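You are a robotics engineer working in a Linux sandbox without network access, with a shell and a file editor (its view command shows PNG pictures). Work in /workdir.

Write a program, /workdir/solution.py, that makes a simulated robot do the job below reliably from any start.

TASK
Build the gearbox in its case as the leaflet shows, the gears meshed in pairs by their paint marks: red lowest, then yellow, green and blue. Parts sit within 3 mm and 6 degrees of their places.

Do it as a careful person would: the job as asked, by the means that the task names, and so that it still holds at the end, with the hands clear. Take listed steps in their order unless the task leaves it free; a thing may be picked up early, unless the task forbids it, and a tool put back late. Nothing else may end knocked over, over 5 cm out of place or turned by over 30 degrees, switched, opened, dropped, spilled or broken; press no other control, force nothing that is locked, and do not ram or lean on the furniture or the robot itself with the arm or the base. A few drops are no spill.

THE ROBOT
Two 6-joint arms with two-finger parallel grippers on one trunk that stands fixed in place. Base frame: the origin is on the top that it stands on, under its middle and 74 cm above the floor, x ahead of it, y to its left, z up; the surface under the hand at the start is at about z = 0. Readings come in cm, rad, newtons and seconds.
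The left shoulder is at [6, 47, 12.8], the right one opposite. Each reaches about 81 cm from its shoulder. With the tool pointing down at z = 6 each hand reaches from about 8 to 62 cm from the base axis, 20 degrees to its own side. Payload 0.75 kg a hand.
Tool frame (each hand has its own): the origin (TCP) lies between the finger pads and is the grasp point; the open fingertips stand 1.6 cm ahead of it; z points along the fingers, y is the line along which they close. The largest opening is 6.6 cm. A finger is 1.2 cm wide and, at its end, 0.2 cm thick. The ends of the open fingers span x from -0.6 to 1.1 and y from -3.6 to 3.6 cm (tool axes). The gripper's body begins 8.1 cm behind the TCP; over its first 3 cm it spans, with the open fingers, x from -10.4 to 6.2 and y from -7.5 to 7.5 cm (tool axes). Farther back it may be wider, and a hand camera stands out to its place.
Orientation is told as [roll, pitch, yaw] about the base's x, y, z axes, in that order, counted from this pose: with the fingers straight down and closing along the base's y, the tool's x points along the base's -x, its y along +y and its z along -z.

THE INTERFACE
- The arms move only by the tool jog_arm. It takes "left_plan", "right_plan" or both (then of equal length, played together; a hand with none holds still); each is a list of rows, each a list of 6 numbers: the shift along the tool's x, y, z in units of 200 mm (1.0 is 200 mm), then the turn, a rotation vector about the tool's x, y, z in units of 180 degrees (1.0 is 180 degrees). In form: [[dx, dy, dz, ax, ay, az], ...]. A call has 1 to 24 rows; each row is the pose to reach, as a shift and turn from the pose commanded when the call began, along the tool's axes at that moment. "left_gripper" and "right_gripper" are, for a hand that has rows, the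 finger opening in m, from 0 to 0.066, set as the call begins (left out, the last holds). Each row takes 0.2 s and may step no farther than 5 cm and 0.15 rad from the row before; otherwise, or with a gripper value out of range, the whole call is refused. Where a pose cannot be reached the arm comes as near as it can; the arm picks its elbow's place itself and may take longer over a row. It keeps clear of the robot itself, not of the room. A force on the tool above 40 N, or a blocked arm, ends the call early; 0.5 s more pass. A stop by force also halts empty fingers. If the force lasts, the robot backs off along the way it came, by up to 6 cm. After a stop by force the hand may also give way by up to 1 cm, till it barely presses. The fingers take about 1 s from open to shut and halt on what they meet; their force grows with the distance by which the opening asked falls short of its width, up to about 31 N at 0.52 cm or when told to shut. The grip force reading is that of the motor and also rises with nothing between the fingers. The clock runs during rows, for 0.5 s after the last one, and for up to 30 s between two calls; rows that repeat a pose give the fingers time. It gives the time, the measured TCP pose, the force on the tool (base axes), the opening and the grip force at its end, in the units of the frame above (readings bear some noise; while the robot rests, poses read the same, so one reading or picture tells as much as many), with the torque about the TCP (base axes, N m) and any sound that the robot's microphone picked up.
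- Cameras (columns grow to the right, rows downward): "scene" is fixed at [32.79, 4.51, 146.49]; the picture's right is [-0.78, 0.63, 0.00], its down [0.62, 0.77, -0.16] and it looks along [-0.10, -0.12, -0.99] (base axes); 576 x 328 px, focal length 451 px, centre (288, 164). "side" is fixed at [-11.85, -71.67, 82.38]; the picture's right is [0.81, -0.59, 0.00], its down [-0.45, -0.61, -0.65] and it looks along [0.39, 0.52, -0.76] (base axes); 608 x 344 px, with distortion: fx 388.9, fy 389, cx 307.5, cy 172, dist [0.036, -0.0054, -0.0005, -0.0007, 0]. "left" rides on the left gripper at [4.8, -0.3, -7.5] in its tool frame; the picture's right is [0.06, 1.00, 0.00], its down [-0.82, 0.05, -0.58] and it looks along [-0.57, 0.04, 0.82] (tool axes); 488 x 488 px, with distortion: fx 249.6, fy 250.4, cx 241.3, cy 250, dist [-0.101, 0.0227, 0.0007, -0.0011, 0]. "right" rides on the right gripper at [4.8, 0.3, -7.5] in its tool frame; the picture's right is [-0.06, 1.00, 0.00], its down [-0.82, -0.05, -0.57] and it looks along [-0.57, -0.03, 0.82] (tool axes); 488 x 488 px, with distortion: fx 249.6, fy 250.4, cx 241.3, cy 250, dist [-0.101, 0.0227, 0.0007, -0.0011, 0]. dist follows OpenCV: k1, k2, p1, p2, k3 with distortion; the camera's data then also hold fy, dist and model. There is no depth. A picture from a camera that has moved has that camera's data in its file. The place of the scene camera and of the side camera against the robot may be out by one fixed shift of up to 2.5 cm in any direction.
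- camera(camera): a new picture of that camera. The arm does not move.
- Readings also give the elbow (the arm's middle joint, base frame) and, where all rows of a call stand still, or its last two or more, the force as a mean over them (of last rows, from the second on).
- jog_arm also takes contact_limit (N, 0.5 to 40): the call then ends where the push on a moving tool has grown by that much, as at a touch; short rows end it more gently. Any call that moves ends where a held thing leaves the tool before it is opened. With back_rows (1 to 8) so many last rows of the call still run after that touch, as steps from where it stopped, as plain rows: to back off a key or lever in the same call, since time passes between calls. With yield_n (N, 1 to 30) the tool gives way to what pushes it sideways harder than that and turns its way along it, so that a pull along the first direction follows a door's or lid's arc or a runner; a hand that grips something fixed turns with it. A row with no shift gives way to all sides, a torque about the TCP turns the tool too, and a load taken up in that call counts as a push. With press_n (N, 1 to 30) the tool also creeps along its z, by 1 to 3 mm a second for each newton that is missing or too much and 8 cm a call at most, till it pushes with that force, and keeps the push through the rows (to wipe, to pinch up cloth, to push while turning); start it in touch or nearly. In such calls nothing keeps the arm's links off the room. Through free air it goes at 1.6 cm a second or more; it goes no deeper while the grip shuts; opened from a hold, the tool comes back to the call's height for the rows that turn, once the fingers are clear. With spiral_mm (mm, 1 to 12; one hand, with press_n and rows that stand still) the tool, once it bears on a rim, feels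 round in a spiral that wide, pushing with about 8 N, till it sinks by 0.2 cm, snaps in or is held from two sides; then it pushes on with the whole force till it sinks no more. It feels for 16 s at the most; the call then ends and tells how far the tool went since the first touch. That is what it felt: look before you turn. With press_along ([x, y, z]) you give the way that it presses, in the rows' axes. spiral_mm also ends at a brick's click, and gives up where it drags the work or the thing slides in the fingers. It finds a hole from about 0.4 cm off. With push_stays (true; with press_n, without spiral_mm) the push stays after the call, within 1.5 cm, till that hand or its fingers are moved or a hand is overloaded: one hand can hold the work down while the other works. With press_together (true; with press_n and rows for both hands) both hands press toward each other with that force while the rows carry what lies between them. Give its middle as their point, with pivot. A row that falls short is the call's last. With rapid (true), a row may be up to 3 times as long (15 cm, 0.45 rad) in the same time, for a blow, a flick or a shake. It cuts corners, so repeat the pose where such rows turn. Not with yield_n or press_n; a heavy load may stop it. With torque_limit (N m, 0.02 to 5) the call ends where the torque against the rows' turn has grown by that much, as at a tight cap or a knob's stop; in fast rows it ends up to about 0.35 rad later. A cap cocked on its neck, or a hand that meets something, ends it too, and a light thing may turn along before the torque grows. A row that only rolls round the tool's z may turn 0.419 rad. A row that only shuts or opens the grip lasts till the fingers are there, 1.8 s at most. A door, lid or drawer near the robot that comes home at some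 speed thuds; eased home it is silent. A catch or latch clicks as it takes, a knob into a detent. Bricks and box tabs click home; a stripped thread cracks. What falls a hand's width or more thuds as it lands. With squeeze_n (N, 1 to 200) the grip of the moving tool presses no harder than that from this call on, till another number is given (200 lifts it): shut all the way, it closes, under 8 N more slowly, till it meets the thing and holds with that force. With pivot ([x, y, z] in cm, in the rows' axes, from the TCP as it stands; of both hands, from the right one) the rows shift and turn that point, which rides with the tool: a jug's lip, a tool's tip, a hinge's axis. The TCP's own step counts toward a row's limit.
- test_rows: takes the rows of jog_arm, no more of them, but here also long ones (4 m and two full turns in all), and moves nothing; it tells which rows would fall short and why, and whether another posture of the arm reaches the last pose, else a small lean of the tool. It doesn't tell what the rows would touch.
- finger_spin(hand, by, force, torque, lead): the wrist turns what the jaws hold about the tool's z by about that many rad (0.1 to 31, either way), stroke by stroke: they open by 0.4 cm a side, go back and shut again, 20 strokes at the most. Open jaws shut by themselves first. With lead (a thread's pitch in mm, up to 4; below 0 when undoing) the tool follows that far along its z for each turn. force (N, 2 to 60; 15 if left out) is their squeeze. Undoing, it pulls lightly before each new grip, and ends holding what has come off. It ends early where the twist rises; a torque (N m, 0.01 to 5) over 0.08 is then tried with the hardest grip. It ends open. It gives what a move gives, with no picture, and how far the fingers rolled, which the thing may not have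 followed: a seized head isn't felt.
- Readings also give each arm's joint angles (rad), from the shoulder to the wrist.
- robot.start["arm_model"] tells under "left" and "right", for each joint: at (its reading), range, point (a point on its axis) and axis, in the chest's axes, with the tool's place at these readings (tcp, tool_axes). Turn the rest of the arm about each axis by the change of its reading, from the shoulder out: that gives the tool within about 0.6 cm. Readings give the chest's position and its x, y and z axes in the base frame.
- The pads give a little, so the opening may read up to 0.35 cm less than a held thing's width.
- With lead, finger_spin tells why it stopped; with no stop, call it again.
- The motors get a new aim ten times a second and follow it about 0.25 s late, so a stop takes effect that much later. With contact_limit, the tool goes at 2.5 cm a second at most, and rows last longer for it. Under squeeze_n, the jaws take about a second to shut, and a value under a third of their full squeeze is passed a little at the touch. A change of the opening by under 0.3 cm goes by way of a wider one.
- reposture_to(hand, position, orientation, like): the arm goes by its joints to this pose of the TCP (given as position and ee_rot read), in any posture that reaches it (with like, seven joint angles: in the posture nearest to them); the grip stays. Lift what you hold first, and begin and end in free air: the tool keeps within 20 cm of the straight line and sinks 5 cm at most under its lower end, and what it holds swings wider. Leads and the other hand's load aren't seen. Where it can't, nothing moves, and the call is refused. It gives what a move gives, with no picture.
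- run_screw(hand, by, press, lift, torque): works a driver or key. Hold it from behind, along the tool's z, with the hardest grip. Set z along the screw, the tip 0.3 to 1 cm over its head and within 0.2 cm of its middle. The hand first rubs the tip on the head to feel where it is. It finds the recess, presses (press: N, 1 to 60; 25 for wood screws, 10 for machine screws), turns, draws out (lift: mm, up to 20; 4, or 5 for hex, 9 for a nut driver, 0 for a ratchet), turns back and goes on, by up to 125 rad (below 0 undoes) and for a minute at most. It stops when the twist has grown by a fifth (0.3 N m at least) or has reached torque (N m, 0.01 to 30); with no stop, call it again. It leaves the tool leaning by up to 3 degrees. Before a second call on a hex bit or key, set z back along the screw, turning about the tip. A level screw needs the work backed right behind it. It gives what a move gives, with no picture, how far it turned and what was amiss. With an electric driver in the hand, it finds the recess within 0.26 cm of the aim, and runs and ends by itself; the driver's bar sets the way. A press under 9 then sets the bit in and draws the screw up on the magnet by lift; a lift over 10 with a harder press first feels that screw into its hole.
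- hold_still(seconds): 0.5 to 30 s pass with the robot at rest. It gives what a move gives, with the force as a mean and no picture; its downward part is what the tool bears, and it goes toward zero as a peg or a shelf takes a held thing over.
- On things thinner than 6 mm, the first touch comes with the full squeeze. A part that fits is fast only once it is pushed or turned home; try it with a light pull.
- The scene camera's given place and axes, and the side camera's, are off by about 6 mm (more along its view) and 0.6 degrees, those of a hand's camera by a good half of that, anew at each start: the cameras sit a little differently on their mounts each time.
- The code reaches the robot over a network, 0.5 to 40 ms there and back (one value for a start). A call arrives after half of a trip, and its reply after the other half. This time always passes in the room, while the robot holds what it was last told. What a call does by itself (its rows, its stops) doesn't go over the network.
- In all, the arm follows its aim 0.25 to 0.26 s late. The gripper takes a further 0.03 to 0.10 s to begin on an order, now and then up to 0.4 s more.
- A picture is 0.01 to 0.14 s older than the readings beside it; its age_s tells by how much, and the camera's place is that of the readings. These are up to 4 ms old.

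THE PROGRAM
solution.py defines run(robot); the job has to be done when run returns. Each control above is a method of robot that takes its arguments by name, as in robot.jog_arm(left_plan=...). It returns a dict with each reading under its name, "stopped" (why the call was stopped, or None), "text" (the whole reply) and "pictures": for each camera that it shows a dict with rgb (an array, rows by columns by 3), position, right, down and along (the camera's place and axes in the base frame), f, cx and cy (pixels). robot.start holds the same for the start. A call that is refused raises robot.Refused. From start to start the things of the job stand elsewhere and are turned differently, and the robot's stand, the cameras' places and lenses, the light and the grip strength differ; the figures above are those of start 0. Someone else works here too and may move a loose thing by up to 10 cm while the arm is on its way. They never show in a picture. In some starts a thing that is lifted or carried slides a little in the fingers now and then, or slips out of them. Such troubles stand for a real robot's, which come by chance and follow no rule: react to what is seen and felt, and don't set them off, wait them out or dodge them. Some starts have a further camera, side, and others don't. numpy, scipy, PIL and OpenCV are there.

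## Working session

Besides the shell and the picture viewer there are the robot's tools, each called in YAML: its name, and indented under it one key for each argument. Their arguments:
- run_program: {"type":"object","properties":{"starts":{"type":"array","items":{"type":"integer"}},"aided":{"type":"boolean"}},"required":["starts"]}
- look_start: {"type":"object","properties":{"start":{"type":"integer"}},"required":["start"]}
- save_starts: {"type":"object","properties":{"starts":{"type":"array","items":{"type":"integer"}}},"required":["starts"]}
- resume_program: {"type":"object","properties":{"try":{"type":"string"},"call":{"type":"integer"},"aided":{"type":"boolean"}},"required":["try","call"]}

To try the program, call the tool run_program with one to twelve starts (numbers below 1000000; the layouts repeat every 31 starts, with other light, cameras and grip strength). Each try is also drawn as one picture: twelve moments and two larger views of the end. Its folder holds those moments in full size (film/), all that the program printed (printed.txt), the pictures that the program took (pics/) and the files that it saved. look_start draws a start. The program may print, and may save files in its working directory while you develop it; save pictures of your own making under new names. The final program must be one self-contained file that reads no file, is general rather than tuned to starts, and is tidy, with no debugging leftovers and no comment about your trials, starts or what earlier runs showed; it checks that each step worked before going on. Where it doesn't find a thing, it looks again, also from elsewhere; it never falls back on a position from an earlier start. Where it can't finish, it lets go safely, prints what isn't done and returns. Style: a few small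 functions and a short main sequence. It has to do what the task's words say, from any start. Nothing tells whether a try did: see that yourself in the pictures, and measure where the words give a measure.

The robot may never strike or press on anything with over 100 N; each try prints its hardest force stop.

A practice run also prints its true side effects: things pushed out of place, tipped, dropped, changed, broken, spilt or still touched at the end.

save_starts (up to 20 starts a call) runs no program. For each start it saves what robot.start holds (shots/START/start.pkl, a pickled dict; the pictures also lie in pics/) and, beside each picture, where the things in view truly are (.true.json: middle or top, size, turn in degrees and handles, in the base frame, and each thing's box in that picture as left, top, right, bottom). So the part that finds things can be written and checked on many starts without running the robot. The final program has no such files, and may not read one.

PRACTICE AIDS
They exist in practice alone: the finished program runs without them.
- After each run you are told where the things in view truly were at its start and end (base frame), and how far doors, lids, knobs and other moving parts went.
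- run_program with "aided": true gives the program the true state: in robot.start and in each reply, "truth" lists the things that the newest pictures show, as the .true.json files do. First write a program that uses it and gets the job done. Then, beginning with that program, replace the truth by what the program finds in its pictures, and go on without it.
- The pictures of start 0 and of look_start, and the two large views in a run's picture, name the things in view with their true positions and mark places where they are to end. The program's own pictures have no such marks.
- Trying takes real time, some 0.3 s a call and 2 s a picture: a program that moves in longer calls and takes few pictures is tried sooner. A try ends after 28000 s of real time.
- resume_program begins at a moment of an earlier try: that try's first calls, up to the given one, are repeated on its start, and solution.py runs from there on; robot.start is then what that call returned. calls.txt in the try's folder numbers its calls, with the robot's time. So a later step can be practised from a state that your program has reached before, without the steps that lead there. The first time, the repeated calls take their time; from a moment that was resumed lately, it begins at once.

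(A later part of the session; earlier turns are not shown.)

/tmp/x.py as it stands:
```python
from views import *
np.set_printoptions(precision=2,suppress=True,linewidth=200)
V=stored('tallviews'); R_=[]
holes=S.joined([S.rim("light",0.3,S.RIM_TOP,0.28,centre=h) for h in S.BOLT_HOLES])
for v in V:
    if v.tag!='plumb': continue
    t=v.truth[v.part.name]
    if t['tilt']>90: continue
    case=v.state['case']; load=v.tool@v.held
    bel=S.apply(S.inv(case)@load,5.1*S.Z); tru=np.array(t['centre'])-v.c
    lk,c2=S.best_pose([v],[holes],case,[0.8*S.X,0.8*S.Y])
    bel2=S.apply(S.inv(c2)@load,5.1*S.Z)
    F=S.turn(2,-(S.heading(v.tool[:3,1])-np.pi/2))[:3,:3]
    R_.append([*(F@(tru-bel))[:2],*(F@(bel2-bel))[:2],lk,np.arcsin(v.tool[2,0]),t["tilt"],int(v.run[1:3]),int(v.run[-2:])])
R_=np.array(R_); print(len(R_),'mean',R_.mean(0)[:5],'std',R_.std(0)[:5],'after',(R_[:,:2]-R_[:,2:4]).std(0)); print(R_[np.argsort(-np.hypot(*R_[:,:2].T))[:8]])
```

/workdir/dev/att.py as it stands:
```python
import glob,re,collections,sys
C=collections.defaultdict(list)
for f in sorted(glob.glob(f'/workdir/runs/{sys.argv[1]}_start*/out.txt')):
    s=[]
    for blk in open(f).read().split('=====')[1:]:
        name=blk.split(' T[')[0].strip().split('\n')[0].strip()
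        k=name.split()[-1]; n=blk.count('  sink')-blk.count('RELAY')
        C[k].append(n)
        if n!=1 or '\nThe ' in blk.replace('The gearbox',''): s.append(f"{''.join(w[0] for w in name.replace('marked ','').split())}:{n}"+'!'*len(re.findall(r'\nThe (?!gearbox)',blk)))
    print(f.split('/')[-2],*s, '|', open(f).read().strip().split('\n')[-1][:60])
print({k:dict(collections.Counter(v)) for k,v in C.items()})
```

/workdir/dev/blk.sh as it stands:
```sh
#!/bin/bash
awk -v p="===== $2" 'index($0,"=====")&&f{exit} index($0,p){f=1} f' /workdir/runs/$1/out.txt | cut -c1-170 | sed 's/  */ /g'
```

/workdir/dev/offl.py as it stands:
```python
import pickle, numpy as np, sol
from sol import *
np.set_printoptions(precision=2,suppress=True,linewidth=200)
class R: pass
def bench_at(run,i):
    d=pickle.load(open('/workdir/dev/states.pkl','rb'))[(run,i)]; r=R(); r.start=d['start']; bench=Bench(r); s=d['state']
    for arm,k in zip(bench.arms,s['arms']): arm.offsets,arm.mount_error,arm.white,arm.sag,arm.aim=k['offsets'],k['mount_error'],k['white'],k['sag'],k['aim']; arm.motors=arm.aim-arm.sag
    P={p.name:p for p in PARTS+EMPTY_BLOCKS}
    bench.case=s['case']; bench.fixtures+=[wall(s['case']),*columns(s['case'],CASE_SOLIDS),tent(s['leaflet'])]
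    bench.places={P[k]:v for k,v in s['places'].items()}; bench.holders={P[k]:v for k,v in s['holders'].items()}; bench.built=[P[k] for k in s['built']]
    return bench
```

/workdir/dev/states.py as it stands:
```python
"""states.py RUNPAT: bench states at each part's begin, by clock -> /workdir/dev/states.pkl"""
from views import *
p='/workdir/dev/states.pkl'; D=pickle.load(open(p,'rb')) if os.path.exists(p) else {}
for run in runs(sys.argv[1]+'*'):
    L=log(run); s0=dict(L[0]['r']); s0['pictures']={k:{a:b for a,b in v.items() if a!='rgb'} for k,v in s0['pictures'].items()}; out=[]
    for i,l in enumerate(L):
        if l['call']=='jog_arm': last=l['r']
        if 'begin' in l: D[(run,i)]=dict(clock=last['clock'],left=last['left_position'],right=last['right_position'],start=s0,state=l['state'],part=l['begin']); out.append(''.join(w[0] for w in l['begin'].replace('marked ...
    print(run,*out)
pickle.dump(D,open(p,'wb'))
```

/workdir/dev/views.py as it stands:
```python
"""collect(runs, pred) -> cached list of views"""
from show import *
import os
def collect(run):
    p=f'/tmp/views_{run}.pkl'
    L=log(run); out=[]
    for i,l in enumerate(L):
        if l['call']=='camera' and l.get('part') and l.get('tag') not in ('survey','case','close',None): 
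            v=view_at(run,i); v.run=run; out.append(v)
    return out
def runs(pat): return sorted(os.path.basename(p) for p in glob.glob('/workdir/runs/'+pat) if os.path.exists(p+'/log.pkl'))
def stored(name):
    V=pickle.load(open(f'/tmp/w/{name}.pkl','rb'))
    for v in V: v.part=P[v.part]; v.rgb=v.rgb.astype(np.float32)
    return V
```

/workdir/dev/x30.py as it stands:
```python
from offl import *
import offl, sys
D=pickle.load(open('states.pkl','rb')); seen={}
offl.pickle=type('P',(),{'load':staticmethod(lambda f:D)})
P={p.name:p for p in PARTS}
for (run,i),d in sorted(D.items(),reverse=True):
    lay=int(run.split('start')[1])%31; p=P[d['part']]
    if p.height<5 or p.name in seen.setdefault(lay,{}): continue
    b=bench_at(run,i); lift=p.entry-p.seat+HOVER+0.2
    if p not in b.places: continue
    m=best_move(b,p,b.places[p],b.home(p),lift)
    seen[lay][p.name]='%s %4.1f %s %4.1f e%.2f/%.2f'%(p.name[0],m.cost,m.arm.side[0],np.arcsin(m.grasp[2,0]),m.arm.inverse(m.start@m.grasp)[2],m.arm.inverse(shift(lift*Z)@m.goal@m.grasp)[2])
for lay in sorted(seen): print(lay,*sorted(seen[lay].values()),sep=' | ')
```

run_program:
  starts: [58,59,60,86,51,62,66,70,76,80,88,90]
  aided: true

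```text
start 58: the program ran to its end; ended at 1164 s after 772 calls; force stops 0; side effects: none; picture: runs/033_start58/film.png
truly, at the start (base frame, cm): small ball bearing middle [15.5, -4.5, 0.6], turned 97.0 degrees; input shaft middle [41.9, 7.8, 7.0], turned -101.0 degrees; red marked input gear middle [30.5, 0.1, 0.9], turned 19.0 degrees; yellow marked input gear middle [26.2, 7.2, 0.9], turned -64.0 degrees; green marked input gear middle [32.9, 14.8, 0.9], turned -106.0 degrees; blue marked input gear middle [24.1, 16.5, 0.9], turned 121.0 degrees; small shaft washer middle [25.8, 26.5, 1.5], turned -81.0 degrees; large ball bearing middle [25.5, -44.4, 0.6], turned 144.0 degrees; output shaft middle [44.2, -27.5, 6.4], turned -95.0 degrees; red marked output gear middle [10.7, -30.7, 0.9], turned -150.0 degrees; yellow marked output gear middle [34.6, -39.2, 0.9], turned -104.0 degrees; green marked output gear middle [20.6, -19.1, 0.9], turned -145.0 degrees; blue marked output gear middle [46.3, -16.8, 0.9], turned -95.0 degrees; large shaft washer middle [38.3, -56.3, 1.5], turned -75.0 degrees; selector drum middle [39.9, -5.2, 5.1], turned 126.0 degrees; bearing plate middle [57.6, -48.2, 0.5], turned -44.0 degrees
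truly, at the end (base frame, cm): small ball bearing middle [32.2, -12.9, 5.1], turned 63.0 degrees; input shaft middle [9.5, -12.8, 0.8], turned -103.0 degrees; red marked input gear middle [30.5, 0.1, 0.9], turned 19.0 degrees; yellow marked input gear middle [26.2, 7.2, 0.9], turned -64.0 degrees; green marked input gear middle [32.9, 14.8, 0.9], turned -106.0 degrees; blue marked input gear middle [24.1, 16.5, 0.9], turned 121.0 degrees; small shaft washer middle [25.8, 26.5, 1.5], turned -81.0 degrees; large ball bearing middle [32.0, -17.2, 4.7], turned -172.0 degrees; output shaft middle [32.0, -17.2, 7.8], turned -76.0 degrees; red marked output gear middle [10.7, -30.7, 0.9], turned -150.0 degrees; yellow marked output gear middle [34.6, -39.2, 0.9], turned -104.0 degrees; green marked output gear middle [20.6, -19.1, 0.9], turned -145.0 degrees; blue marked output gear middle [46.3, -16.8, 0.9], turned -95.0 degrees; large shaft washer middle [38.3, -56.3, 1.5], turned -75.0 degrees; selector drum middle [39.9, -5.2, 5.1], turned 126.0 degrees; bearing plate middle [57.6, -48.2, 0.5], turned -44.0 degrees

start 59: the program ran to its end; ended at 1252 s after 762 calls; force stops 0; side effects: none; picture: runs/033_start59/film.png
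truly, at the start (base frame, cm): small ball bearing middle [11.2, 18.1, 0.6], turned 47.0 degrees; input shaft middle [41.9, -3.6, 7.0], turned -58.0 degrees; red marked input gear middle [31.6, 4.5, 0.9], turned -170.0 degrees; yellow marked input gear middle [16.6, -6.7, 0.9], turned 74.0 degrees; green marked input gear middle [22.3, 14.1, 0.9], turned -84.0 degrees; blue marked input gear middle [9.5, 6.0, 0.9], turned -8.0 degrees; small shaft washer middle [34.5, 16.2, 1.5], turned -87.0 degrees; large ball bearing middle [42.9, -56.3, 0.6], turned -107.0 degrees; output shaft middle [44.2, -29.7, 6.4], turned -57.0 degrees; red marked output gear middle [25.2, -36.2, 0.9], turned -9.0 degrees; yellow marked output gear middle [41.1, -46.2, 0.9], turned -169.0 degrees; green marked output gear middle [21.3, -25.2, 0.9], turned 106.0 degrees; blue marked output gear middle [31.8, -28.3, 0.9], turned 165.0 degrees; large shaft washer middle [22.5, -47.7, 1.5], turned -86.0 degrees; selector drum middle [24.5, 31.6, 5.1], turned 92.0 degrees; bearing plate middle [55.0, -51.3, 0.5], turned -149.0 degrees
truly, at the end (base frame, cm): small ball bearing middle [32.0, -12.8, 4.7], turned 45.0 degrees; input shaft middle [32.0, -12.8, 8.4], turned -20.0 degrees; red marked input gear middle [32.0, -12.8, 6.1], turned 47.0 degrees; yellow marked input gear middle [32.0, -12.8, 7.8], turned 82.0 degrees; green marked input gear middle [32.0, -12.8, 9.5], turned -76.0 degrees; blue marked input gear middle [32.0, -12.8, 11.2], turned -94.0 degrees; small shaft washer middle [32.0, -12.8, 12.1], turned -128.0 degrees; large ball bearing middle [32.0, -17.2, 4.7], turned -35.0 degrees; output shaft middle [32.0, -17.2, 7.8], turned -30.0 degrees; red marked output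 gear middle [32.0, -17.2, 6.1], turned 19.0 degrees; yellow marked output gear middle [32.0, -17.2, 7.8], turned -119.0 degrees; green marked output gear middle [32.0, -17.2, 9.5], turned 168.0 degrees; blue marked output gear middle [32.0, -17.2, 11.2], turned 164.0 degrees; large shaft washer middle [32.0, -17.2, 12.1], turned 11.0 degrees; selector drum middle [37.6, -14.2, 8.2], turned 115.0 degrees; bearing plate middle [34.7, -15.0, 12.6], turned -90.0 degrees

start 60: the program ran to its end; ended at 1448 s after 877 calls; force stops 0; side effects: none; picture: runs/033_start60/film.png
truly, at the start (base frame, cm): small ball bearing middle [55.3, 30.4, 0.6], turned -85.0 degrees; input shaft middle [50.3, 0.3, 7.0], turned -67.0 degrees; red marked input gear middle [38.6, 8.2, 0.9], turned -24.0 degrees; yellow marked input gear middle [22.4, -3.6, 0.9], turned -13.0 degrees; green marked input gear middle [27.4, 12.2, 0.9], turned 5.0 degrees; blue marked input gear middle [13.5, -0.5, 0.9], turned 75.0 degrees; small shaft washer middle [36.9, 32.6, 1.5], turned -125.0 degrees; large ball bearing middle [49.1, -38.3, 0.6], turned -64.0 degrees; output shaft middle [51.0, -27.5, 6.4], turned -92.0 degrees; red marked output gear middle [24.6, -38.4, 0.9], turned 65.0 degrees; yellow marked output gear middle [36.5, -40.8, 0.9], turned 163.0 degrees; green marked output gear middle [34.6, -27.8, 0.9], turned -85.0 degrees; blue marked output gear middle [50.9, -17.5, 0.9], turned 165.0 degrees; large shaft washer middle [25.9, -51.1, 1.5], turned -67.0 degrees; selector drum middle [22.4, 22.2, 5.1], turned -144.0 degrees; bearing plate middle [57.7, -49.4, 0.5], turned -127.0 degrees
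truly, at the end (base frame, cm): small ball bearing middle [37.0, -7.8, 4.7], turned -136.0 degrees; input shaft middle [37.0, -7.8, 8.4], turned -78.0 degrees; red marked input gear middle [37.0, -7.8, 6.1], turned -16.0 degrees; yellow marked input gear middle [37.0, -7.8, 7.8], turned -60.0 degrees; green marked input gear middle [37.0, -7.7, 9.5], turned 16.0 degrees; blue marked input gear middle [37.0, -7.7, 11.2], turned 32.0 degrees; small shaft washer middle [37.0, -7.8, 12.1], turned 0.0 degrees; large ball bearing middle [37.0, -12.2, 4.7], turned -11.0 degrees; output shaft middle [37.0, -12.2, 7.8], turned -75.0 degrees; red marked output gear middle [37.0, -12.2, 6.1], turned 94.0 degrees; yellow marked output gear middle [37.0, -12.2, 7.8], turned -156.0 degrees; green marked output gear middle [37.1, -12.2, 9.5], turned -72.0 degrees; blue marked output gear middle [37.1, -12.1, 11.2], turned 110.0 degrees; large shaft washer middle [37.0, -12.2, 12.1], turned -2.0 degrees; selector drum middle [42.6, -9.2, 8.2], turned -98.0 degrees; bearing plate middle [39.7, -10.0, 12.6], turned -90.0 degrees

start 86: the program ran to its end; ended at 1295 s after 763 calls; force stops 0; side effects: none; picture: runs/033_start86/film.png
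truly, at the start (base frame, cm): small ball bearing middle [13.8, 32.9, 0.6], turned -111.0 degrees; input shaft middle [57.3, 20.8, 7.0], turned -75.0 degrees; red marked input gear middle [42.0, 17.2, 0.9], turned 17.0 degrees; yellow marked input gear middle [29.9, 24.1, 0.9], turned -26.0 degrees; green marked input gear middle [42.6, 26.4, 0.9], turned -78.0 degrees; blue marked input gear middle [34.3, 33.8, 0.9], turned -13.0 degrees; small shaft washer middle [42.0, 42.6, 1.5], turned -81.0 degrees; large ball bearing middle [28.8, -10.1, 0.6], turned 125.0 degrees; output shaft middle [53.3, -20.0, 6.4], turned -103.0 degrees; red marked output gear middle [29.3, -37.5, 0.9], turned -114.0 degrees; yellow marked output gear middle [40.0, -26.0, 0.9], turned -68.0 degrees; green marked output gear middle [27.3, -24.4, 0.9], turned -61.0 degrees; blue marked output gear middle [41.0, -17.5, 0.9], turned 21.0 degrees; large shaft washer middle [50.5, -30.1, 1.5], turned -94.0 degrees; selector drum middle [67.2, 29.2, 1.9], turned -106.0 degrees; bearing plate middle [50.2, -49.5, 0.5], turned -128.0 degrees
truly, at the end (base frame, cm): small ball bearing middle [42.0, 2.2, 4.7], turned 37.0 degrees; input shaft middle [42.1, 2.3, 8.4], turned -102.0 degrees; red marked input gear middle [42.0, 2.3, 6.1], turned 8.0 degrees; yellow marked input gear middle [42.1, 2.3, 7.8], turned -29.0 degrees; green marked input gear middle [42.1, 2.3, 9.5], turned -107.0 degrees; blue marked input gear middle [42.1, 2.3, 11.2], turned -44.0 degrees; small shaft washer middle [42.1, 2.3, 12.1], turned 7.0 degrees; large ball bearing middle [42.0, -2.2, 4.7], turned 154.0 degrees; output shaft middle [42.0, -2.1, 7.8], turned -75.0 degrees; red marked output gear middle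 [42.0, -2.2, 6.1], turned -75.0 degrees; yellow marked output gear middle [42.1, -2.1, 7.8], turned -49.0 degrees; green marked output gear middle [42.1, -2.1, 9.5], turned -47.0 degrees; blue marked output gear middle [42.1, -2.1, 11.2], turned 40.0 degrees; large shaft washer middle [42.0, -2.1, 12.1], turned -172.0 degrees; selector drum middle [47.6, 0.8, 8.2], turned 77.0 degrees; bearing plate middle [44.7, 0.0, 12.6], turned -91.0 degrees

start 51: the program ran to its end; ended at 1719 s after 1016 calls; force stops 0; side effects: none; picture: runs/033_start51/film.png
truly, at the start (base frame, cm): small ball bearing middle [69.9, 27.9, 0.6], turned 67.0 degrees; input shaft middle [50.9, 15.3, 7.0], turned -91.0 degrees; red marked input gear middle [34.9, 15.1, 0.9], turned -82.0 degrees; yellow marked input gear middle [23.2, 12.6, 0.9], turned -55.0 degrees; green marked input gear middle [42.5, 30.2, 0.9], turned -108.0 degrees; blue marked input gear middle [32.1, 25.9, 0.9], turned 90.0 degrees; small shaft washer middle [42.2, 43.1, 1.5], turned -110.0 degrees; large ball bearing middle [50.5, -22.5, 0.6], turned -99.0 degrees; output shaft middle [50.2, -14.3, 6.4], turned -112.0 degrees; red marked output gear middle [16.1, -20.7, 0.9], turned -120.0 degrees; yellow marked output gear middle [48.6, -30.6, 0.9], turned 79.0 degrees; green marked output gear middle [31.6, -12.2, 0.9], turned -31.0 degrees; blue marked output gear middle [36.8, -21.4, 0.9], turned 12.0 degrees; large shaft washer middle [33.1, -36.7, 1.5], turned -85.0 degrees; selector drum middle [59.5, 26.0, 5.1], turned 7.0 degrees; bearing plate middle [57.1, -40.7, 0.5], turned -92.0 degrees
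truly, at the end (base frame, cm): small ball bearing middle [42.0, 2.2, 4.7], turned -37.0 degrees; input shaft middle [42.1, 2.3, 8.4], turned -131.0 degrees; red marked input gear middle [42.0, 2.3, 6.1], turned -84.0 degrees; yellow marked input gear middle [42.1, 2.3, 7.8], turned -37.0 degrees; green marked input gear middle [42.1, 2.3, 9.5], turned -166.0 degrees; blue marked input gear middle [42.1, 2.3, 11.2], turned 69.0 degrees; small shaft washer middle [42.1, 2.3, 12.1], turned 20.0 degrees; large ball bearing middle [42.0, -2.2, 4.7], turned -83.0 degrees; output shaft middle [42.1, -2.1, 7.8], turned -98.0 degrees; red marked output gear middle [42.1, -2.1, 6.1], turned -138.0 degrees; yellow marked output gear middle [42.1, -2.1, 7.8], turned 116.0 degrees; green marked output gear middle [42.1, -2.1, 9.5], turned -4.0 degrees; blue marked output gear middle [42.1, -2.1, 11.2], turned 24.0 degrees; large shaft washer middle [42.1, -2.1, 12.1], turned -176.0 degrees; selector drum middle [47.6, 0.8, 8.2], turned -28.0 degrees; bearing plate middle [44.8, 0.0, 12.6], turned -90.0 degrees

start 62: the program ran to its end; ended at 1215 s after 720 calls; force stops 0; side effects: none; picture: runs/033_start62/film.png
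truly, at the start (base frame, cm): small ball bearing middle [20.1, 4.8, 0.6], turned 76.0 degrees; input shaft middle [40.7, 5.2, 7.0], turned -89.0 degrees; red marked input gear middle [19.2, -3.1, 0.9], turned -32.0 degrees; yellow marked input gear middle [18.2, 16.2, 0.9], turned -136.0 degrees; green marked input gear middle [25.8, 21.5, 0.9], turned 75.0 degrees; blue marked input gear middle [7.8, 21.5, 0.9], turned -61.0 degrees; small shaft washer middle [26.4, 32.8, 1.5], turned -92.0 degrees; large ball bearing middle [20.3, -54.0, 0.6], turned 87.0 degrees; output shaft middle [33.0, -28.9, 6.4], turned -89.0 degrees; red marked output gear middle [15.9, -34.8, 0.9], turned 20.0 degrees; yellow marked output gear middle [28.4, -39.9, 0.9], turned 45.0 degrees; green marked output gear middle [14.1, -23.6, 0.9], turned 168.0 degrees; blue marked output gear middle [24.2, -21.2, 0.9], turned 103.0 degrees; large shaft washer middle [42.3, -52.6, 1.5], turned -99.0 degrees; selector drum middle [32.7, 9.6, 5.1], turned 167.0 degrees; bearing plate middle [46.3, -38.0, 0.5], turned 122.0 degrees
truly, at the end (base frame, cm): small ball bearing middle [32.0, -7.8, 4.7], turned 67.0 degrees; input shaft middle [32.0, -7.8, 8.4], turned -105.0 degrees; red marked input gear middle [32.0, -7.8, 6.1], turned -69.0 degrees; yellow marked input gear middle [32.0, -7.8, 7.8], turned -93.0 degrees; green marked input gear middle [32.0, -7.8, 9.5], turned 102.0 degrees; blue marked input gear middle [32.0, -7.8, 11.2], turned -19.0 degrees; small shaft washer middle [32.0, -7.8, 12.1], turned 9.0 degrees; large ball bearing middle [32.0, -12.2, 4.7], turned -163.0 degrees; output shaft middle [32.0, -12.2, 7.8], turned -74.0 degrees; red marked output gear middle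 [32.0, -12.2, 6.1], turned -108.0 degrees; yellow marked output gear middle [32.0, -12.2, 7.8], turned 100.0 degrees; green marked output gear middle [32.0, -12.2, 9.5], turned 153.0 degrees; blue marked output gear middle [32.0, -12.2, 11.2], turned 159.0 degrees; large shaft washer middle [32.0, -12.2, 12.1], turned -33.0 degrees; selector drum middle [37.6, -9.2, 8.2], turned -87.0 degrees; bearing plate middle [34.7, -10.0, 12.6], turned -90.0 degrees

start 66: the program ran to its end; ended at 1412 s after 835 calls; force stops 0; side effects: none; picture: runs/033_start66/film.png
truly, at the start (base frame, cm): small ball bearing middle [26.1, 36.6, 0.6], turned -21.0 degrees; input shaft middle [40.9, 11.7, 7.0], turned -97.0 degrees; red marked input gear middle [22.5, 16.5, 0.9], turned 30.0 degrees; yellow marked input gear middle [12.3, 13.2, 0.9], turned 9.0 degrees; green marked input gear middle [27.2, 24.6, 0.9], turned 85.0 degrees; blue marked input gear middle [3.2, 25.8, 0.9], turned 107.0 degrees; small shaft washer middle [34.3, 26.7, 1.5], turned -86.0 degrees; large ball bearing middle [0.7, -16.7, 0.6], turned -107.0 degrees; output shaft middle [43.3, -20.1, 6.4], turned -91.0 degrees; red marked output gear middle [21.9, -33.3, 0.9], turned 163.0 degrees; yellow marked output gear middle [34.1, -31.6, 0.9], turned -57.0 degrees; green marked output gear middle [19.7, -13.1, 0.9], turned -15.0 degrees; blue marked output gear middle [34.1, -20.3, 0.9], turned -132.0 degrees; large shaft washer middle [23.8, -47.1, 1.5], turned -54.0 degrees; selector drum middle [53.5, 28.9, 5.1], turned -124.0 degrees; bearing plate middle [43.3, -44.4, 0.5], turned -13.0 degrees
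truly, at the end (base frame, cm): small ball bearing middle [32.0, -2.8, 4.7], turned -60.0 degrees; input shaft middle [32.0, -2.8, 8.4], turned -155.0 degrees; red marked input gear middle [32.0, -2.8, 6.1], turned 43.0 degrees; yellow marked input gear middle [32.0, -2.7, 7.8], turned 19.0 degrees; green marked input gear middle [32.0, -2.7, 9.5], turned -3.0 degrees; blue marked input gear middle [32.0, -2.7, 11.2], turned 133.0 degrees; small shaft washer middle [32.0, -2.8, 12.1], turned 58.0 degrees; large ball bearing middle [32.0, -7.2, 4.7], turned -145.0 degrees; output shaft middle [32.0, -7.2, 7.8], turned -67.0 degrees; red marked output gear middle [32.0, -7.2, 6.1], turned -172.0 degrees; yellow marked output gear middle [32.0, -7.2, 7.8], turned -14.0 degrees; green marked output gear middle [32.0, -7.2, 9.5], turned 45.0 degrees; blue marked output gear middle [32.0, -7.2, 11.2], turned -135.0 degrees; large shaft washer middle [32.0, -7.1, 12.1], turned 12.0 degrees; selector drum middle [37.6, -4.2, 8.2], turned -178.0 degrees; bearing plate middle [34.7, -5.0, 12.6], turned -90.0 degrees

start 70: the program ran to its end; ended at 1115 s after 677 calls; force stops 0; side effects: none; picture: runs/033_start70/film.png
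truly, at the start (base frame, cm): small ball bearing middle [21.4, 43.8, 0.6], turned 94.0 degrees; input shaft middle [50.9, 11.5, 7.0], turned -87.0 degrees; red marked input gear middle [39.2, 20.3, 0.9], turned -34.0 degrees; yellow marked input gear middle [34.2, 10.2, 0.9], turned 62.0 degrees; green marked input gear middle [35.1, 31.1, 0.9], turned 86.0 degrees; blue marked input gear middle [24.6, 30.0, 0.9], turned 147.0 degrees; small shaft washer middle [45.7, 40.3, 1.5], turned -90.0 degrees; large ball bearing middle [48.5, -47.3, 0.6], turned -146.0 degrees; output shaft middle [51.7, -12.8, 6.4], turned -109.0 degrees; red marked output gear middle [22.1, -34.6, 0.9], turned 88.0 degrees; yellow marked output gear middle [46.5, -25.2, 0.9], turned -55.0 degrees; green marked output gear middle [14.4, -11.2, 0.9], turned -32.0 degrees; blue marked output gear middle [37.9, -15.9, 0.9], turned 87.0 degrees; large shaft washer middle [30.3, -31.9, 1.5], turned -78.0 degrees; selector drum middle [16.5, 7.8, 5.1], turned -124.0 degrees; bearing plate middle [58.7, -26.3, 0.5], turned 22.0 degrees
truly, at the end (base frame, cm): small ball bearing middle [42.0, 2.2, 4.7], turned -169.0 degrees; input shaft middle [42.0, 2.2, 8.4], turned -99.0 degrees; red marked input gear middle [42.0, 2.2, 6.1], turned -33.0 degrees; green marked input gear middle [42.0, 2.2, 9.5], turned 48.0 degrees; blue marked input gear middle [42.0, 2.2, 11.2], turned 132.0 degrees; small shaft washer middle [42.0, 2.3, 12.1], turned 9.0 degrees; large ball bearing middle [42.0, -2.2, 4.7], turned -90.0 degrees; output shaft middle [42.0, -2.2, 7.8], turned -108.0 degrees; red marked output gear middle [42.0, -2.2, 6.1], turned 102.0 degrees; yellow marked output gear middle [42.0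, -2.2, 7.8], turned -23.0 degrees; green marked output gear middle [42.0, -2.2, 9.5], turned -55.0 degrees; blue marked output gear middle [42.0, -2.2, 11.2], turned 94.0 degrees; large shaft washer middle [42.0, -2.2, 12.1], turned 168.0 degrees; selector drum middle [47.6, 0.8, 8.2], turned -96.0 degrees; bearing plate middle [44.7, 0.0, 12.6], turned -90.0 degrees; washer rest middle [30.3, -31.9, 0.7], turned -78.0 degrees

start 76: the program ran to its end; ended at 1146 s after 684 calls; force stops 0; side effects: none; picture: runs/033_start76/film.png
truly, at the start (base frame, cm): small ball bearing middle [57.9, 25.5, 0.6], turned -37.0 degrees; input shaft middle [49.3, 1.5, 7.0], turned -99.0 degrees; red marked input gear middle [35.2, 4.4, 0.9], turned -67.0 degrees; yellow marked input gear middle [26.5, -1.0, 0.9], turned -126.0 degrees; green marked input gear middle [37.8, 17.7, 0.9], turned 46.0 degrees; blue marked input gear middle [23.7, 16.3, 0.9], turned -68.0 degrees; small shaft washer middle [40.3, 26.4, 1.5], turned -88.0 degrees; large ball bearing middle [26.9, -56.0, 0.6], turned -45.0 degrees; output shaft middle [50.7, -32.2, 6.4], turned -97.0 degrees; red marked output gear middle [14.6, -29.0, 0.9], turned 104.0 degrees; yellow marked output gear middle [30.9, -33.8, 0.9], turned 73.0 degrees; green marked output gear middle [20.1, -15.7, 0.9], turned -49.0 degrees; blue marked output gear middle [38.8, -25.5, 0.9], turned -79.0 degrees; large shaft washer middle [37.8, -49.3, 1.5], turned -91.0 degrees; selector drum middle [36.3, 36.9, 5.1], turned -14.0 degrees; bearing plate middle [52.9, -45.1, 0.5], turned -179.0 degrees
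truly, at the end (base frame, cm): small ball bearing middle [37.0, -7.8, 4.7], turned -68.0 degrees; input shaft middle [37.0, -7.8, 8.4], turned -159.0 degrees; red marked input gear middle [37.0, -7.8, 6.1], turned -39.0 degrees; yellow marked input gear middle [37.0, -7.8, 7.8], turned 168.0 degrees; green marked input gear middle [37.0, -7.8, 9.5], turned -46.0 degrees; blue marked input gear middle [37.0, -7.8, 11.2], turned -51.0 degrees; small shaft washer middle [36.9, -7.8, 12.1], turned -127.0 degrees; large ball bearing middle [37.0, -12.2, 4.7], turned 38.0 degrees; output shaft middle [37.0, -12.2, 7.8], turned -73.0 degrees; red marked output gear middle [37.0, -12.2, 6.1], turned 94.0 degrees; yellow marked output gear middle [37.0, -12.2, 7.8], turned 104.0 degrees; green marked output gear middle [37.0, -12.2, 9.5], turned -59.0 degrees; blue marked output gear middle [37.0, -12.2, 11.2], turned -63.0 degrees; large shaft washer middle [37.0, -12.2, 12.1], turned 0.0 degrees; selector drum middle [42.6, -9.2, 8.2], turned -20.0 degrees; bearing plate middle [39.7, -10.0, 12.6], turned -90.0 degrees

start 80: the program ran to its end; ended at 1220 s after 743 calls; force stops 0; side effects: none; picture: runs/033_start80/film.png
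truly, at the start (base frame, cm): small ball bearing middle [8.3, 33.3, 0.6], turned 66.0 degrees; input shaft middle [46.7, 18.5, 7.0], turned -96.0 degrees; red marked input gear middle [36.9, 11.8, 0.9], turned -45.0 degrees; yellow marked input gear middle [26.1, 9.4, 0.9], turned 118.0 degrees; green marked input gear middle [25.5, 17.8, 0.9], turned -82.0 degrees; blue marked input gear middle [16.0, 22.3, 0.9], turned 179.0 degrees; small shaft washer middle [26.4, 36.4, 1.5], turned -104.0 degrees; large ball bearing middle [18.6, -19.8, 0.6], turned -104.0 degrees; output shaft middle [46.1, -16.9, 6.4], turned -92.0 degrees; red marked output gear middle [15.7, -29.6, 0.9], turned -41.0 degrees; yellow marked output gear middle [25.9, -37.1, 0.9], turned -3.0 degrees; green marked output gear middle [23.2, -12.6, 0.9], turned 3.0 degrees; blue marked output gear middle [31.9, -23.4, 0.9], turned -22.0 degrees; large shaft washer middle [36.8, -33.8, 1.5], turned -70.0 degrees; selector drum middle [47.1, 35.4, 5.1], turned 43.0 degrees; bearing plate middle [50.5, -43.0, 0.5], turned -162.0 degrees
truly, at the end (base frame, cm): small ball bearing middle [37.0, -2.8, 4.7], turned -128.0 degrees; input shaft middle [37.0, -2.7, 8.4], turned -122.0 degrees; red marked input gear middle [37.0, -2.8, 6.1], turned -62.0 degrees; yellow marked input gear middle [37.0, -2.8, 7.8], turned -142.0 degrees; green marked input gear middle [37.1, -2.7, 9.5], turned -63.0 degrees; blue marked input gear middle [37.1, -2.7, 11.2], turned -155.0 degrees; small shaft washer middle [37.1, -2.7, 12.1], turned 11.0 degrees; large ball bearing middle [37.0, -7.2, 4.7], turned -85.0 degrees; output shaft middle [37.0, -7.1, 7.8], turned -76.0 degrees; red marked output gear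 middle [37.0, -7.2, 6.1], turned -48.0 degrees; yellow marked output gear middle [37.1, -7.1, 7.8], turned 22.0 degrees; green marked output gear middle [37.1, -7.1, 9.5], turned -10.0 degrees; blue marked output gear middle [37.1, -7.1, 11.2], turned -2.0 degrees; large shaft washer middle [37.0, -7.1, 12.1], turned -1.0 degrees; selector drum middle [42.6, -4.2, 8.2], turned 12.0 degrees; bearing plate middle [39.7, -5.0, 12.6], turned -91.0 degrees

start 88: the program ran to its end; ended at 1109 s after 672 calls; force stops 0; side effects: none; picture: runs/033_start88/film.png
truly, at the start (base frame, cm): small ball bearing middle [53.0, 48.5, 0.6], turned 152.0 degrees; input shaft middle [58.9, 20.1, 7.0], turned -81.0 degrees; red marked input gear middle [23.9, 1.3, 0.9], turned 53.0 degrees; yellow marked input gear middle [31.9, 3.6, 0.9], turned -124.0 degrees; green marked input gear middle [42.7, 16.3, 0.9], turned 73.0 degrees; blue marked input gear middle [18.8, 11.5, 0.9], turned 118.0 degrees; small shaft washer middle [44.2, 41.5, 1.5], turned -81.0 degrees; large ball bearing middle [50.3, -49.9, 0.6], turned -80.0 degrees; output shaft middle [47.2, -21.5, 6.4], turned -107.0 degrees; red marked output gear middle [31.3, -26.0, 0.9], turned -2.0 degrees; yellow marked output gear middle [46.8, -30.8, 0.9], turned 104.0 degrees; green marked output gear middle [29.5, -16.2, 0.9], turned 73.0 degrees; blue marked output gear middle [50.8, -11.3, 0.9], turned 5.0 degrees; large shaft washer middle [41.3, -41.9, 1.5], turned -125.0 degrees; selector drum middle [23.3, 35.6, 5.1], turned 179.0 degrees; bearing plate middle [23.7, -46.5, 0.5], turned -11.0 degrees
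truly, at the end (base frame, cm): small ball bearing middle [42.0, 2.2, 4.7], turned 90.0 degrees; input shaft middle [42.0, 2.2, 8.4], turned -112.0 degrees; red marked input gear middle [42.0, 2.3, 6.1], turned 65.0 degrees; yellow marked input gear middle [42.0, 2.3, 7.8], turned 153.0 degrees; green marked input gear middle [42.0, 2.3, 9.5], turned 71.0 degrees; blue marked input gear middle [42.0, 2.3, 11.2], turned 134.0 degrees; small shaft washer middle [42.0, 2.3, 12.1], turned 8.0 degrees; large ball bearing middle [42.0, -2.2, 4.7], turned -21.0 degrees; output shaft middle [42.0, -2.2, 7.8], turned -86.0 degrees; red marked output gear middle [42.0, -2.2, 6.1], turned 20.0 degrees; yellow marked output gear middle [42.0, -2.1, 7.8], turned 130.0 degrees; green marked output gear middle [42.0, -2.1, 9.5], turned 85.0 degrees; blue marked output gear middle [42.0, -2.1, 11.2], turned -24.0 degrees; large shaft washer middle [42.0, -2.2, 12.1], turned 179.0 degrees; selector drum middle [47.6, 0.8, 8.2], turned 129.0 degrees; bearing plate middle [44.7, 0.0, 12.6], turned -90.0 degrees

start 90: the program ran to its end; ended at 1222 s after 746 calls; force stops 0; side effects: none; picture: runs/033_start90/film.png
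truly, at the start (base frame, cm): small ball bearing middle [11.2, 18.1, 0.6], turned 47.0 degrees; input shaft middle [41.9, -3.6, 7.0], turned -58.0 degrees; red marked input gear middle [31.6, 4.5, 0.9], turned -170.0 degrees; yellow marked input gear middle [16.6, -6.7, 0.9], turned 74.0 degrees; green marked input gear middle [22.3, 14.1, 0.9], turned -84.0 degrees; blue marked input gear middle [9.5, 6.0, 0.9], turned -8.0 degrees; small shaft washer middle [34.5, 16.2, 1.5], turned -87.0 degrees; large ball bearing middle [42.9, -56.3, 0.6], turned -107.0 degrees; output shaft middle [44.2, -29.7, 6.4], turned -57.0 degrees; red marked output gear middle [25.2, -36.2, 0.9], turned -9.0 degrees; yellow marked output gear middle [41.1, -46.2, 0.9], turned -169.0 degrees; green marked output gear middle [21.3, -25.2, 0.9], turned 106.0 degrees; blue marked output gear middle [31.8, -28.3, 0.9], turned 165.0 degrees; large shaft washer middle [22.5, -47.7, 1.5], turned -86.0 degrees; selector drum middle [24.5, 31.6, 5.1], turned 92.0 degrees; bearing plate middle [55.0, -51.3, 0.5], turned -149.0 degrees
truly, at the end (base frame, cm): small ball bearing middle [32.0, -12.8, 4.7], turned 53.0 degrees; input shaft middle [32.0, -12.8, 8.4], turned -35.0 degrees; red marked input gear middle [32.0, -12.8, 6.1], turned 51.0 degrees; yellow marked input gear middle [32.0, -12.8, 7.8], turned 85.0 degrees; green marked input gear middle [32.0, -12.8, 9.5], turned -74.0 degrees; blue marked input gear middle [32.0, -12.8, 11.2], turned -95.0 degrees; small shaft washer middle [32.0, -12.8, 12.1], turned -129.0 degrees; large ball bearing middle [32.0, -17.2, 4.7], turned -38.0 degrees; output shaft middle [32.0, -17.2, 7.8], turned -32.0 degrees; red marked output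 gear middle [32.0, -17.2, 6.1], turned 16.0 degrees; yellow marked output gear middle [32.0, -17.2, 7.8], turned -122.0 degrees; green marked output gear middle [32.0, -17.2, 9.5], turned 166.0 degrees; blue marked output gear middle [32.0, -17.2, 11.2], turned 166.0 degrees; large shaft washer middle [32.1, -17.2, 12.1], turned 58.0 degrees; selector drum middle [37.6, -14.2, 8.2], turned 123.0 degrees; bearing plate middle [34.7, -15.1, 12.6], turned -90.0 degrees
```

```bash
cd /workdir/dev; python3 att.py 033; grep -H "^The " ../runs/033*/out.txt | grep -v built | sed 's/.*033_//; s/.out.txt//' | cut -c1-150; ./blk.sh 033_start58 "input shaft" | grep -v "see [hf]" | cut -c1-160 | head -14
```

```text
033_start51 sbb:12! gog:1! ssw:2 bp:2! | The gearbox is built.
033_start58 is:2!! | Stopped, as the input shaft could not be fitted. Not built i
033_start59 sbb:2 ssw:3 lsw:2! | The gearbox is built.
033_start60 lbb:6!!! lsw:1! | The gearbox is built.
033_start62 lsw:2! | The gearbox is built.
033_start66 ssw:6! lsw:2! | The gearbox is built.
033_start70 bp:2! | The gearbox is built.
033_start76 | The gearbox is built.
033_start80 yig:1! gog:1! | The gearbox is built.
033_start86 lbb:1! | The gearbox is built.
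033_start88 is:2 | The gearbox is built.
033_start90 sbb:2 lbb:2 lsw:2! | The gearbox is built.
{'bearing': {12: 1, 1: 19, 2: 3, 6: 1}, 'shaft': {1: 22, 2: 2}, 'gear': {1: 88}, 'washer': {2: 5, 1: 15, 3: 1, 6: 1}, 'drum': {1: 11}, 'plate': {2: 2, 1: 9}}
start51:The small ball bearing: it does not go home.
start51:The green marked output gear: it is no longer where it was.
start51:The bearing plate: it is not in the fingers as it should be.
start58:The input shaft: it is not in the fingers as it should be.
start58:The input shaft: it is no longer where it was.
start59:The large shaft washer: the right hand does not reach.
start60:The large ball bearing: it cannot be put there as it is held.
start60:The large ball bearing: the right arm was stopped (stopped in row 1 (right hand): the held thing left the tool; the commanded pose is now the 
start60:The large ball bearing: it is not in the fingers as it should be.
start60:The large shaft washer: the fingers shut on nothing.
start62:The large shaft washer: the right hand does not reach.
start66:The small shaft washer: it cannot be put there as it is held.
start66:The large shaft washer: the right hand does not reach.
start70:The bearing plate: it cannot be put there as it is held.
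start80:The yellow marked input gear: the left arm was stopped (stopped in row 9 (left hand): the held thing left the tool; the commanded pose is now 
start80:The green marked output gear: the right arm was stopped (stopped in row 8 (right hand): the held thing left the tool; the commanded pose is no
start86:The large ball bearing: the right arm was stopped (stopped in row 3 (right hand): the held thing left the tool; the commanded pose is now the 
start90:The large shaft washer: the right hand does not reach.
[203 319s] ===== input shaft T[41.9, 7.8, 7.0] tilt 0 z[0.4, 13.6]
[203 319s] plan right lean -0.6 roll 1.6 cost 0.9 home
[208 326s] settle 1 [-0.13 0.12 0.27] T[41.9, 7.8, 7.0] tilt 0 z[0.4, 13.6]
[211 329s] settle 1 [-0.04 -0.06 0.07] T[41.9, 7.8, 7.0] tilt 0 z[0.4, 13.6]
[214 332s] settle 1 [-0.03 0.02 0.02] T[41.9, 7.8, 7.0] tilt 0 z[0.4, 13.6]
[216 333s] closed 1.1 T[41.9, 7.8, 7.0] tilt 0 z[0.4, 13.6]
 see plumb 0.73 [ 0. -0.08 -0. ] [-0. 0.1 0. ]
[225 345s] settle 2 [ 0.01 -0.03 -0.13] T[31.0, -12.6, 12.8] tilt 6 z[6.2, 19.5]
[247 391s] sink [4.15 3.78 3.47 3.38 3.34 2.69 2.45 2.41 2.26 2.12 1.96 1.95 1.78 1.74 1.59 1.54 1.25 1.24 1.11 1.01 0.89] T[30.7, -12.5, 10.3] tilt 14 z[3.7, 1
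The input shaft: it is not in the fingers as it should be.
[249 393s] closed 0.91 T[30.7, -12.6, 13.9] tilt 13 z[7.2, 20.5]
[253 400s] settle 1 [-0.02 0.08 0.23] T[15.2, -14.2, 8.8] tilt 12 z[2.2, 15.5]
[261 416s] sink [2.03 1.62 1.28 0.82 0.59 0.08 0.07] T[15.3, -14.2, 6.6] tilt 12 z[-0.1, 13.3]
[263 419s] plan right lean -0.0 roll -0.3 cost 0.1 home
```

```bash
cd /workdir/dev; ./blk.sh 033_start62 "large shaft washer" | head -12 | cut -c1-130; ./blk.sh 033_start66 "small shaft washer" | grep -v "see" | head -18 | cut -c1-150; ./blk.sh 033_start59 "small shaft washer" | grep -v "see" | cut -c1-150; for r in 030 033; do echo $r; grep -h -A1 "===== .* washer" ../runs/${r}_*/out.txt | grep plan | awk '{printf "%s %s %s %s; ", substr($4,1,1),$6,$8,$10}'; echo; done
```

```text
[585 983s] ===== large shaft washer T[42.3, -52.6, 1.5] tilt 0 z[1.4, 1.6]
[585 983s] plan right lean 0.1 roll -0.6 cost 1.9 home
 see hover 0.95 [-0.05 0.05 -0.21] 
[592 997s] settle 2 [ 0.1 -0.12 -0.1 ] T[42.3, -52.6, 1.5] tilt 0 z[1.4, 1.6]
 see hover 0.95 [-0.04 -0. 0.09] 
[597 1005s] closed 2.79 T[42.3, -52.6, 1.5] tilt 0 z[1.4, 1.6]
 see hover 0.94 [-0.04 0.01 0.11] 
 see hover 0.94 [-0.06 0.01 0.17] [-0.01 0.03 0. ]
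 see hover 0.94 [-0.05 0.01 0.12] [-0.01 0. 0. ]
 see hover 0.93 [-0.01 0.01 0. ] 
 see fit 0.68 [-0.1 0.02 0.16] 
 see fit 0.68 [-0.07 0.02 0.11] [ 0.01 -0.03 0. ]
[542 909s] ===== small shaft washer T[34.3, 26.7, 1.5] tilt 0 z[1.4, 1.6]
[542 909s] plan left lean 0.2 roll -2.6 cost 2.2 home
[548 920s] settle 2 [ 0.17 -0.07 0.25] T[34.3, 26.7, 1.5] tilt 0 z[1.4, 1.6]
[552 924s] settle 2 [-0.02 -0.04 -0.02] T[34.3, 26.7, 1.5] tilt 0 z[1.4, 1.6]
[556 930s] closed 2.58 T[34.3, 26.7, 1.5] tilt 0 z[1.4, 1.6]
[563 942s] settle 2 [-0.01 0. -0.29] T[32.1, -2.6, 15.6] tilt 3 z[15.5, 15.8]
[578 973s] sink [3.64 3.72 3.27 2.99 2.74 2.93 2.28 2.04 1.44 0.53 0.51 0.52 0.5 0.49] T[32.1, -2.7, 12.3] tilt 1 z[12.2, 12.4]
[585 981s] settle 2 [-0.01 0.01 0.13] T[32.1, -2.6, 16.0] tilt 2 z[15.9, 16.2]
[600 1011s] sink [4.05 4.2 3.85 3.31 3.62 3.01 2.44 1.64 1.16 0.49 0.49 0.49 0.49 0.49] T[32.1, -2.8, 12.3] tilt 0 z[12.2, 12.4]
[606 1017s] settle 1 [ 0.05 -0.07 -0.09] T[32.1, -2.8, 15.8] tilt 2 z[15.7, 16.0]
[622 1050s] sink [3.69 3.82 3.69 3.74 3.24 2.96 2.45 2.7 2.2 1.27 0.5 0.5 0.5 0.48 0.48] T[32.1, -2.8, 12.3] tilt 3 z[12.2, 12.5]
[628 1056s] settle 1 [-0.02 -0.05 -0.14] T[32.2, -2.5, 15.7] tilt 4 z[15.5, 15.9]
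[644 1088s] sink [4.12 3.73 3.83 3.26 3.56 3.25 3.22 2.18 1.77 1.11 0.5 0.5 0.5 0.5 0.5 ] T[32.1, -2.6, 12.3] tilt 6 z[12.1, 12.6]
The small shaft washer: it cannot be put there as it is held.
[647 1091s] closed 2.58 T[31.9, -2.4, 17.1] tilt 6 z[16.9, 17.4]
[652 1101s] settle 2 [ 0.1 -0.17 0.18] T[12.7, 11.3, 1.2] tilt 1 z[1.1, 1.3]
[659 1115s] sink [2.08 1.87 1.77 1.67 1.67 1.67] T[12.6, 11.4, 0.6] tilt 1 z[0.5, 0.7]
[661 1117s] plan left lean 0.2 roll -2.6 cost 1.4 home
[550 886s] ===== small shaft washer T[34.5, 16.2, 1.5] tilt 0 z[1.4, 1.6]
[550 886s] plan left lean 0.6 roll -2.5 cost 4.4 home
[557 902s] settle 1 [ 0. -0.18 -0.03] T[34.5, 16.2, 1.5] tilt 0 z[1.4, 1.6]
[561 908s] closed 2.59 T[34.5, 16.1, 1.5] tilt 0 z[1.4, 1.6]
[569 922s] settle 3 [ 0.03 -0.03 -0.28] T[32.1, -13.0, 16.0] tilt 1 z[15.9, 16.2]
[579 942s] sink [3.9 4.13 3.11 3.63 3.11 3.37 3.1 3.28 3.29] T[32.0, -12.7, 15.0] tilt 1 z[14.9, 15.2]
[585 947s] settle 1 [0.03 0.04 0.06] T[32.1, -12.8, 16.3] tilt 1 z[16.2, 16.5]
[595 967s] sink [4.54 3.93 3.88 3.78 3.52 3.42 3.33 3.43 3.39] T[31.8, -12.8, 15.6] tilt 1 z[15.4, 15.7]
[601 973s] settle 1 [ 0.05 -0.04 0.21] T[32.1, -13.1, 16.5] tilt 2 z[16.3, 16.7]
[615 1001s] sink [ 4.18 4.29 3.98 3.65 3.55 3.25 2.89 2.72 2.52 1.63 0.34 -0.07 -0.06] T[32.1, -12.9, 12.1] tilt 1 z[12.0, 12.2]
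[618 1004s] DONE ssw T[32.1, -12.9, 12.1] tilt 0 z[12.0, 12.2]
030
l 0.3 -2.6 2.5; r 0.3 2.3 2.3; l 0.3 -2.5 2.4; r 0.3 2.4 2.3; l 0.3 -2.5 2.6; r 0.3 2.4 2.3; l 0.3 -2.5 2.4; r 0.3 2.4 2.3; l 0.3 -2.5 2.3; r 0.3 2.4 2.7; l 0.5 -2.5 3.4; r 0.1 -0.7 1.9; l 0.1 -2.3 1.9; r 0.6 2.6 4.3; l -0.0 0.7 1.9; r 0.3 2.5 2.3; l 0.3 -2.5 2.3; r 0.3 2.4 2.7; 
033
l 0.3 -2.6 2.4; r 0.3 2.4 2.3; l 0.6 -2.5 4.4; r 0.1 -0.7 2.0; l 0.5 -2.5 3.5; r 0.1 -0.7 1.9; l 0.4 -2.6 2.8; r 0.1 -0.6 1.9; l 0.2 -2.6 2.2; r 0.1 -0.5 1.9; l 0.3 -2.6 2.5; r 0.2 2.4 2.2; l 0.5 2.7 4.1; r 0.1 -0.7 1.9; l 0.3 -2.7 2.6; r -0.0 -0.7 1.9; l 0.3 -2.5 2.3; r 0.3 2.4 2.7; l 0.3 -2.5 2.4; r 0.3 2.4 2.3; l 0.6 -2.5 4.4; r 0.1 -0.7 2.0; 
```

```bash
cd /workdir/dev; for s in 62 59 66 90; do ./blk.sh 033_start$s "large shaft washer" | sed -n '/closed/,/^The/p' | head -10 | tail -9 | cut -c1-100 | tr '\n' '|'; echo; done; python3 states.py 033 > /tmp/st_033.txt; sed -e 's/if p.height<5 or/if p not in WASHERS or/' x30.py > /tmp/x.py; PYTHONPATH=$PYTHONPATH:. python3 /tmp/x.py
```

```text
 see hover 0.94 [-0.04 0.01 0.11] | see hover 0.94 [-0.06 0.01 0.17] [-0.01 0.03 0. ]| see hover 0.94 [-0.05 0.01 0.12] [-0.01 0. 0. ]| see hover 0.93 [-0.01 0.01 0. ] | see fit 0.68 [-0.1 0.02 0.16] | see fit 0.68 [-0.07 0.02 0.11] [ 0.01 -0.03 0. ]| see fit 0.76 [-0.18 -0.01 0.04] [ 0. -0.85 0. ]| see fit 0.68 [-0.03 0.03 0. ] |The large shaft washer: the right hand does not reach.|
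 see hover 0.93 [-0.02 0.02 0.12] | see hover 0.93 [-0.05 0.01 0.21] [ 0. 0.04 -0. ]| see hover 0.93 [-0.05 0. 0.22] [ 0.01 0.05 -0. ]| see hover 0.92 [ 0.03 0.01 -0. ] | see fit 0.67 [-0.03 -0.02 0.06] | see fit 0.67 [-0.02 -0.02 0.02] [ 0. -0.02 0. ]| see fit 0.75 [-0.31 0.04 0.39] [-0.02 -0.91 -0.01]| see fit 0.66 [-0.02 -0.01 -0. ] |The large shaft washer: the right hand does not reach.|
 see hover 0.91 [-0.1 0. 0.09] | see hover 0.91 [-0.09 0. 0.07] [-0.01 -0. -0. ]| see hover 0.91 [-0.08 0. 0.05] [-0.02 -0.01 -0. ]| see hover 0.91 [-0.05 -0. 0. ] | see fit 0.65 [-0.08 0.05 0.25] | see fit 0.65 [-0.07 0.04 0.21] [ 0.01 -0.02 0. ]| see fit 0.69 [-0.19 0.02 0.24] [-0.01 -0.83 -0. ]| see fit 0.63 [ 0. 0.02 -0. ] |The large shaft washer: the right hand does not reach.|
 see hover 0.93 [-0.08 0.06 0.1 ] | see hover 0.94 [-0.12 0.05 0.19] [-0.01 0.03 0. ]| see hover 0.93 [-0.07 0.06 0.08] [-0.01 0. 0. ]| see hover 0.93 [-0.04 0.05 0. ] | see fit 0.69 [-0.04 -0.04 0.08] | see fit 0.69 [ 0.02 -0.04 -0.07] [ 0. -0.06 0. ]| see fit 0.77 [-0.25 0.03 0.24] [-0.01 -0.92 -0. ]| see fit 0.69 [-0.01 -0.03 0. ] |The large shaft washer: the right hand does not reach.|
0 | l  1.9 r  0.1 e1.87/1.32 | s  2.8 l  0.4 e2.17/0.75
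1 | l  2.3 r  0.3 e2.21/0.79 | s  1.9 l  0.1 e2.45/0.82
2 | l  2.1 r  0.2 e2.00/0.85 | s  3.3 l -0.1 e2.55/1.24
3 | l  4.3 r  0.6 e1.17/0.73 | s  1.9 l  0.1 e1.98/1.06
4 | l  1.9 r  0.1 e2.56/1.04 | s  2.2 l  0.2 e1.93/0.81
5 | l  2.3 r  0.3 e2.03/0.78 | s  1.9 l -0.0 e2.10/0.94
6 | l  2.4 r  0.3 e1.89/0.76 | s  1.9 l  0.1 e2.32/1.08
7 | l  2.3 r  0.3 e1.96/0.80 | s  1.9 l  0.1 e2.26/1.07
8 | l  2.2 r  0.2 e2.16/0.73 | s  2.5 l  0.3 e1.51/0.83
9 | l  1.9 r  0.1 e2.19/1.07 | s  2.1 l  0.2 e2.25/0.82
10 | l  2.0 r  0.2 e1.51/0.98 | s  2.0 l  0.2 e2.36/0.89
11 | l  2.0 r  0.1 e2.42/1.01 | s  2.0 l  0.1 e2.41/0.98
12 | l  2.3 r  0.3 e1.85/0.81 | s  2.0 l -0.0 e1.84/0.98
13 | l  2.0 r  0.1 e2.44/1.03 | s  2.2 l  0.2 e2.56/1.13
14 | l  1.9 r  0.1 e2.05/1.10 | s  4.1 l  0.5 e2.18/0.76
15 | l  2.5 r  0.3 e1.85/0.73 | s  2.0 l  0.1 e2.50/1.09
16 | l  2.3 r  0.3 e1.39/0.84 | s  2.5 l  0.3 e1.37/0.79
17 | l  2.1 r  0.1 e2.22/0.87 | s  1.8 l  0.1 e2.46/1.18
18 | l  1.9 r -0.0 e2.11/0.99 | s  2.6 l  0.3 e2.24/0.69
19 | l  2.0 r  0.1 e2.37/0.98 | s  1.9 l -0.0 e2.33/0.81
20 | l  2.3 r  0.3 e2.05/0.85 | s  2.4 l  0.3 e1.73/0.84
21 | l  2.0 r  0.1 e2.24/0.86 | s  2.1 l  0.1 e2.62/0.86
22 | l  2.3 r  0.3 e1.65/0.84 | s  2.6 l  0.3 e1.47/0.73
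23 | l  2.3 r  0.3 e1.65/0.86 | s  2.4 l  0.3 e2.02/0.79
24 | l  2.7 r  0.3 e1.09/0.79 | s  2.3 l  0.3 e1.73/0.84
26 | l  2.3 r  0.3 e1.82/0.82 | s  2.4 l  0.3 e1.57/0.78
28 | l  2.0 r  0.1 e2.60/1.50 | s  4.4 l  0.6 e2.07/0.73
29 | l  1.9 r  0.1 e2.47/1.09 | s  3.5 l  0.5 e1.69/0.72
30 | l  2.0 r  0.1 e2.29/0.92 | s  1.8 l -0.0 e2.40/0.99
```

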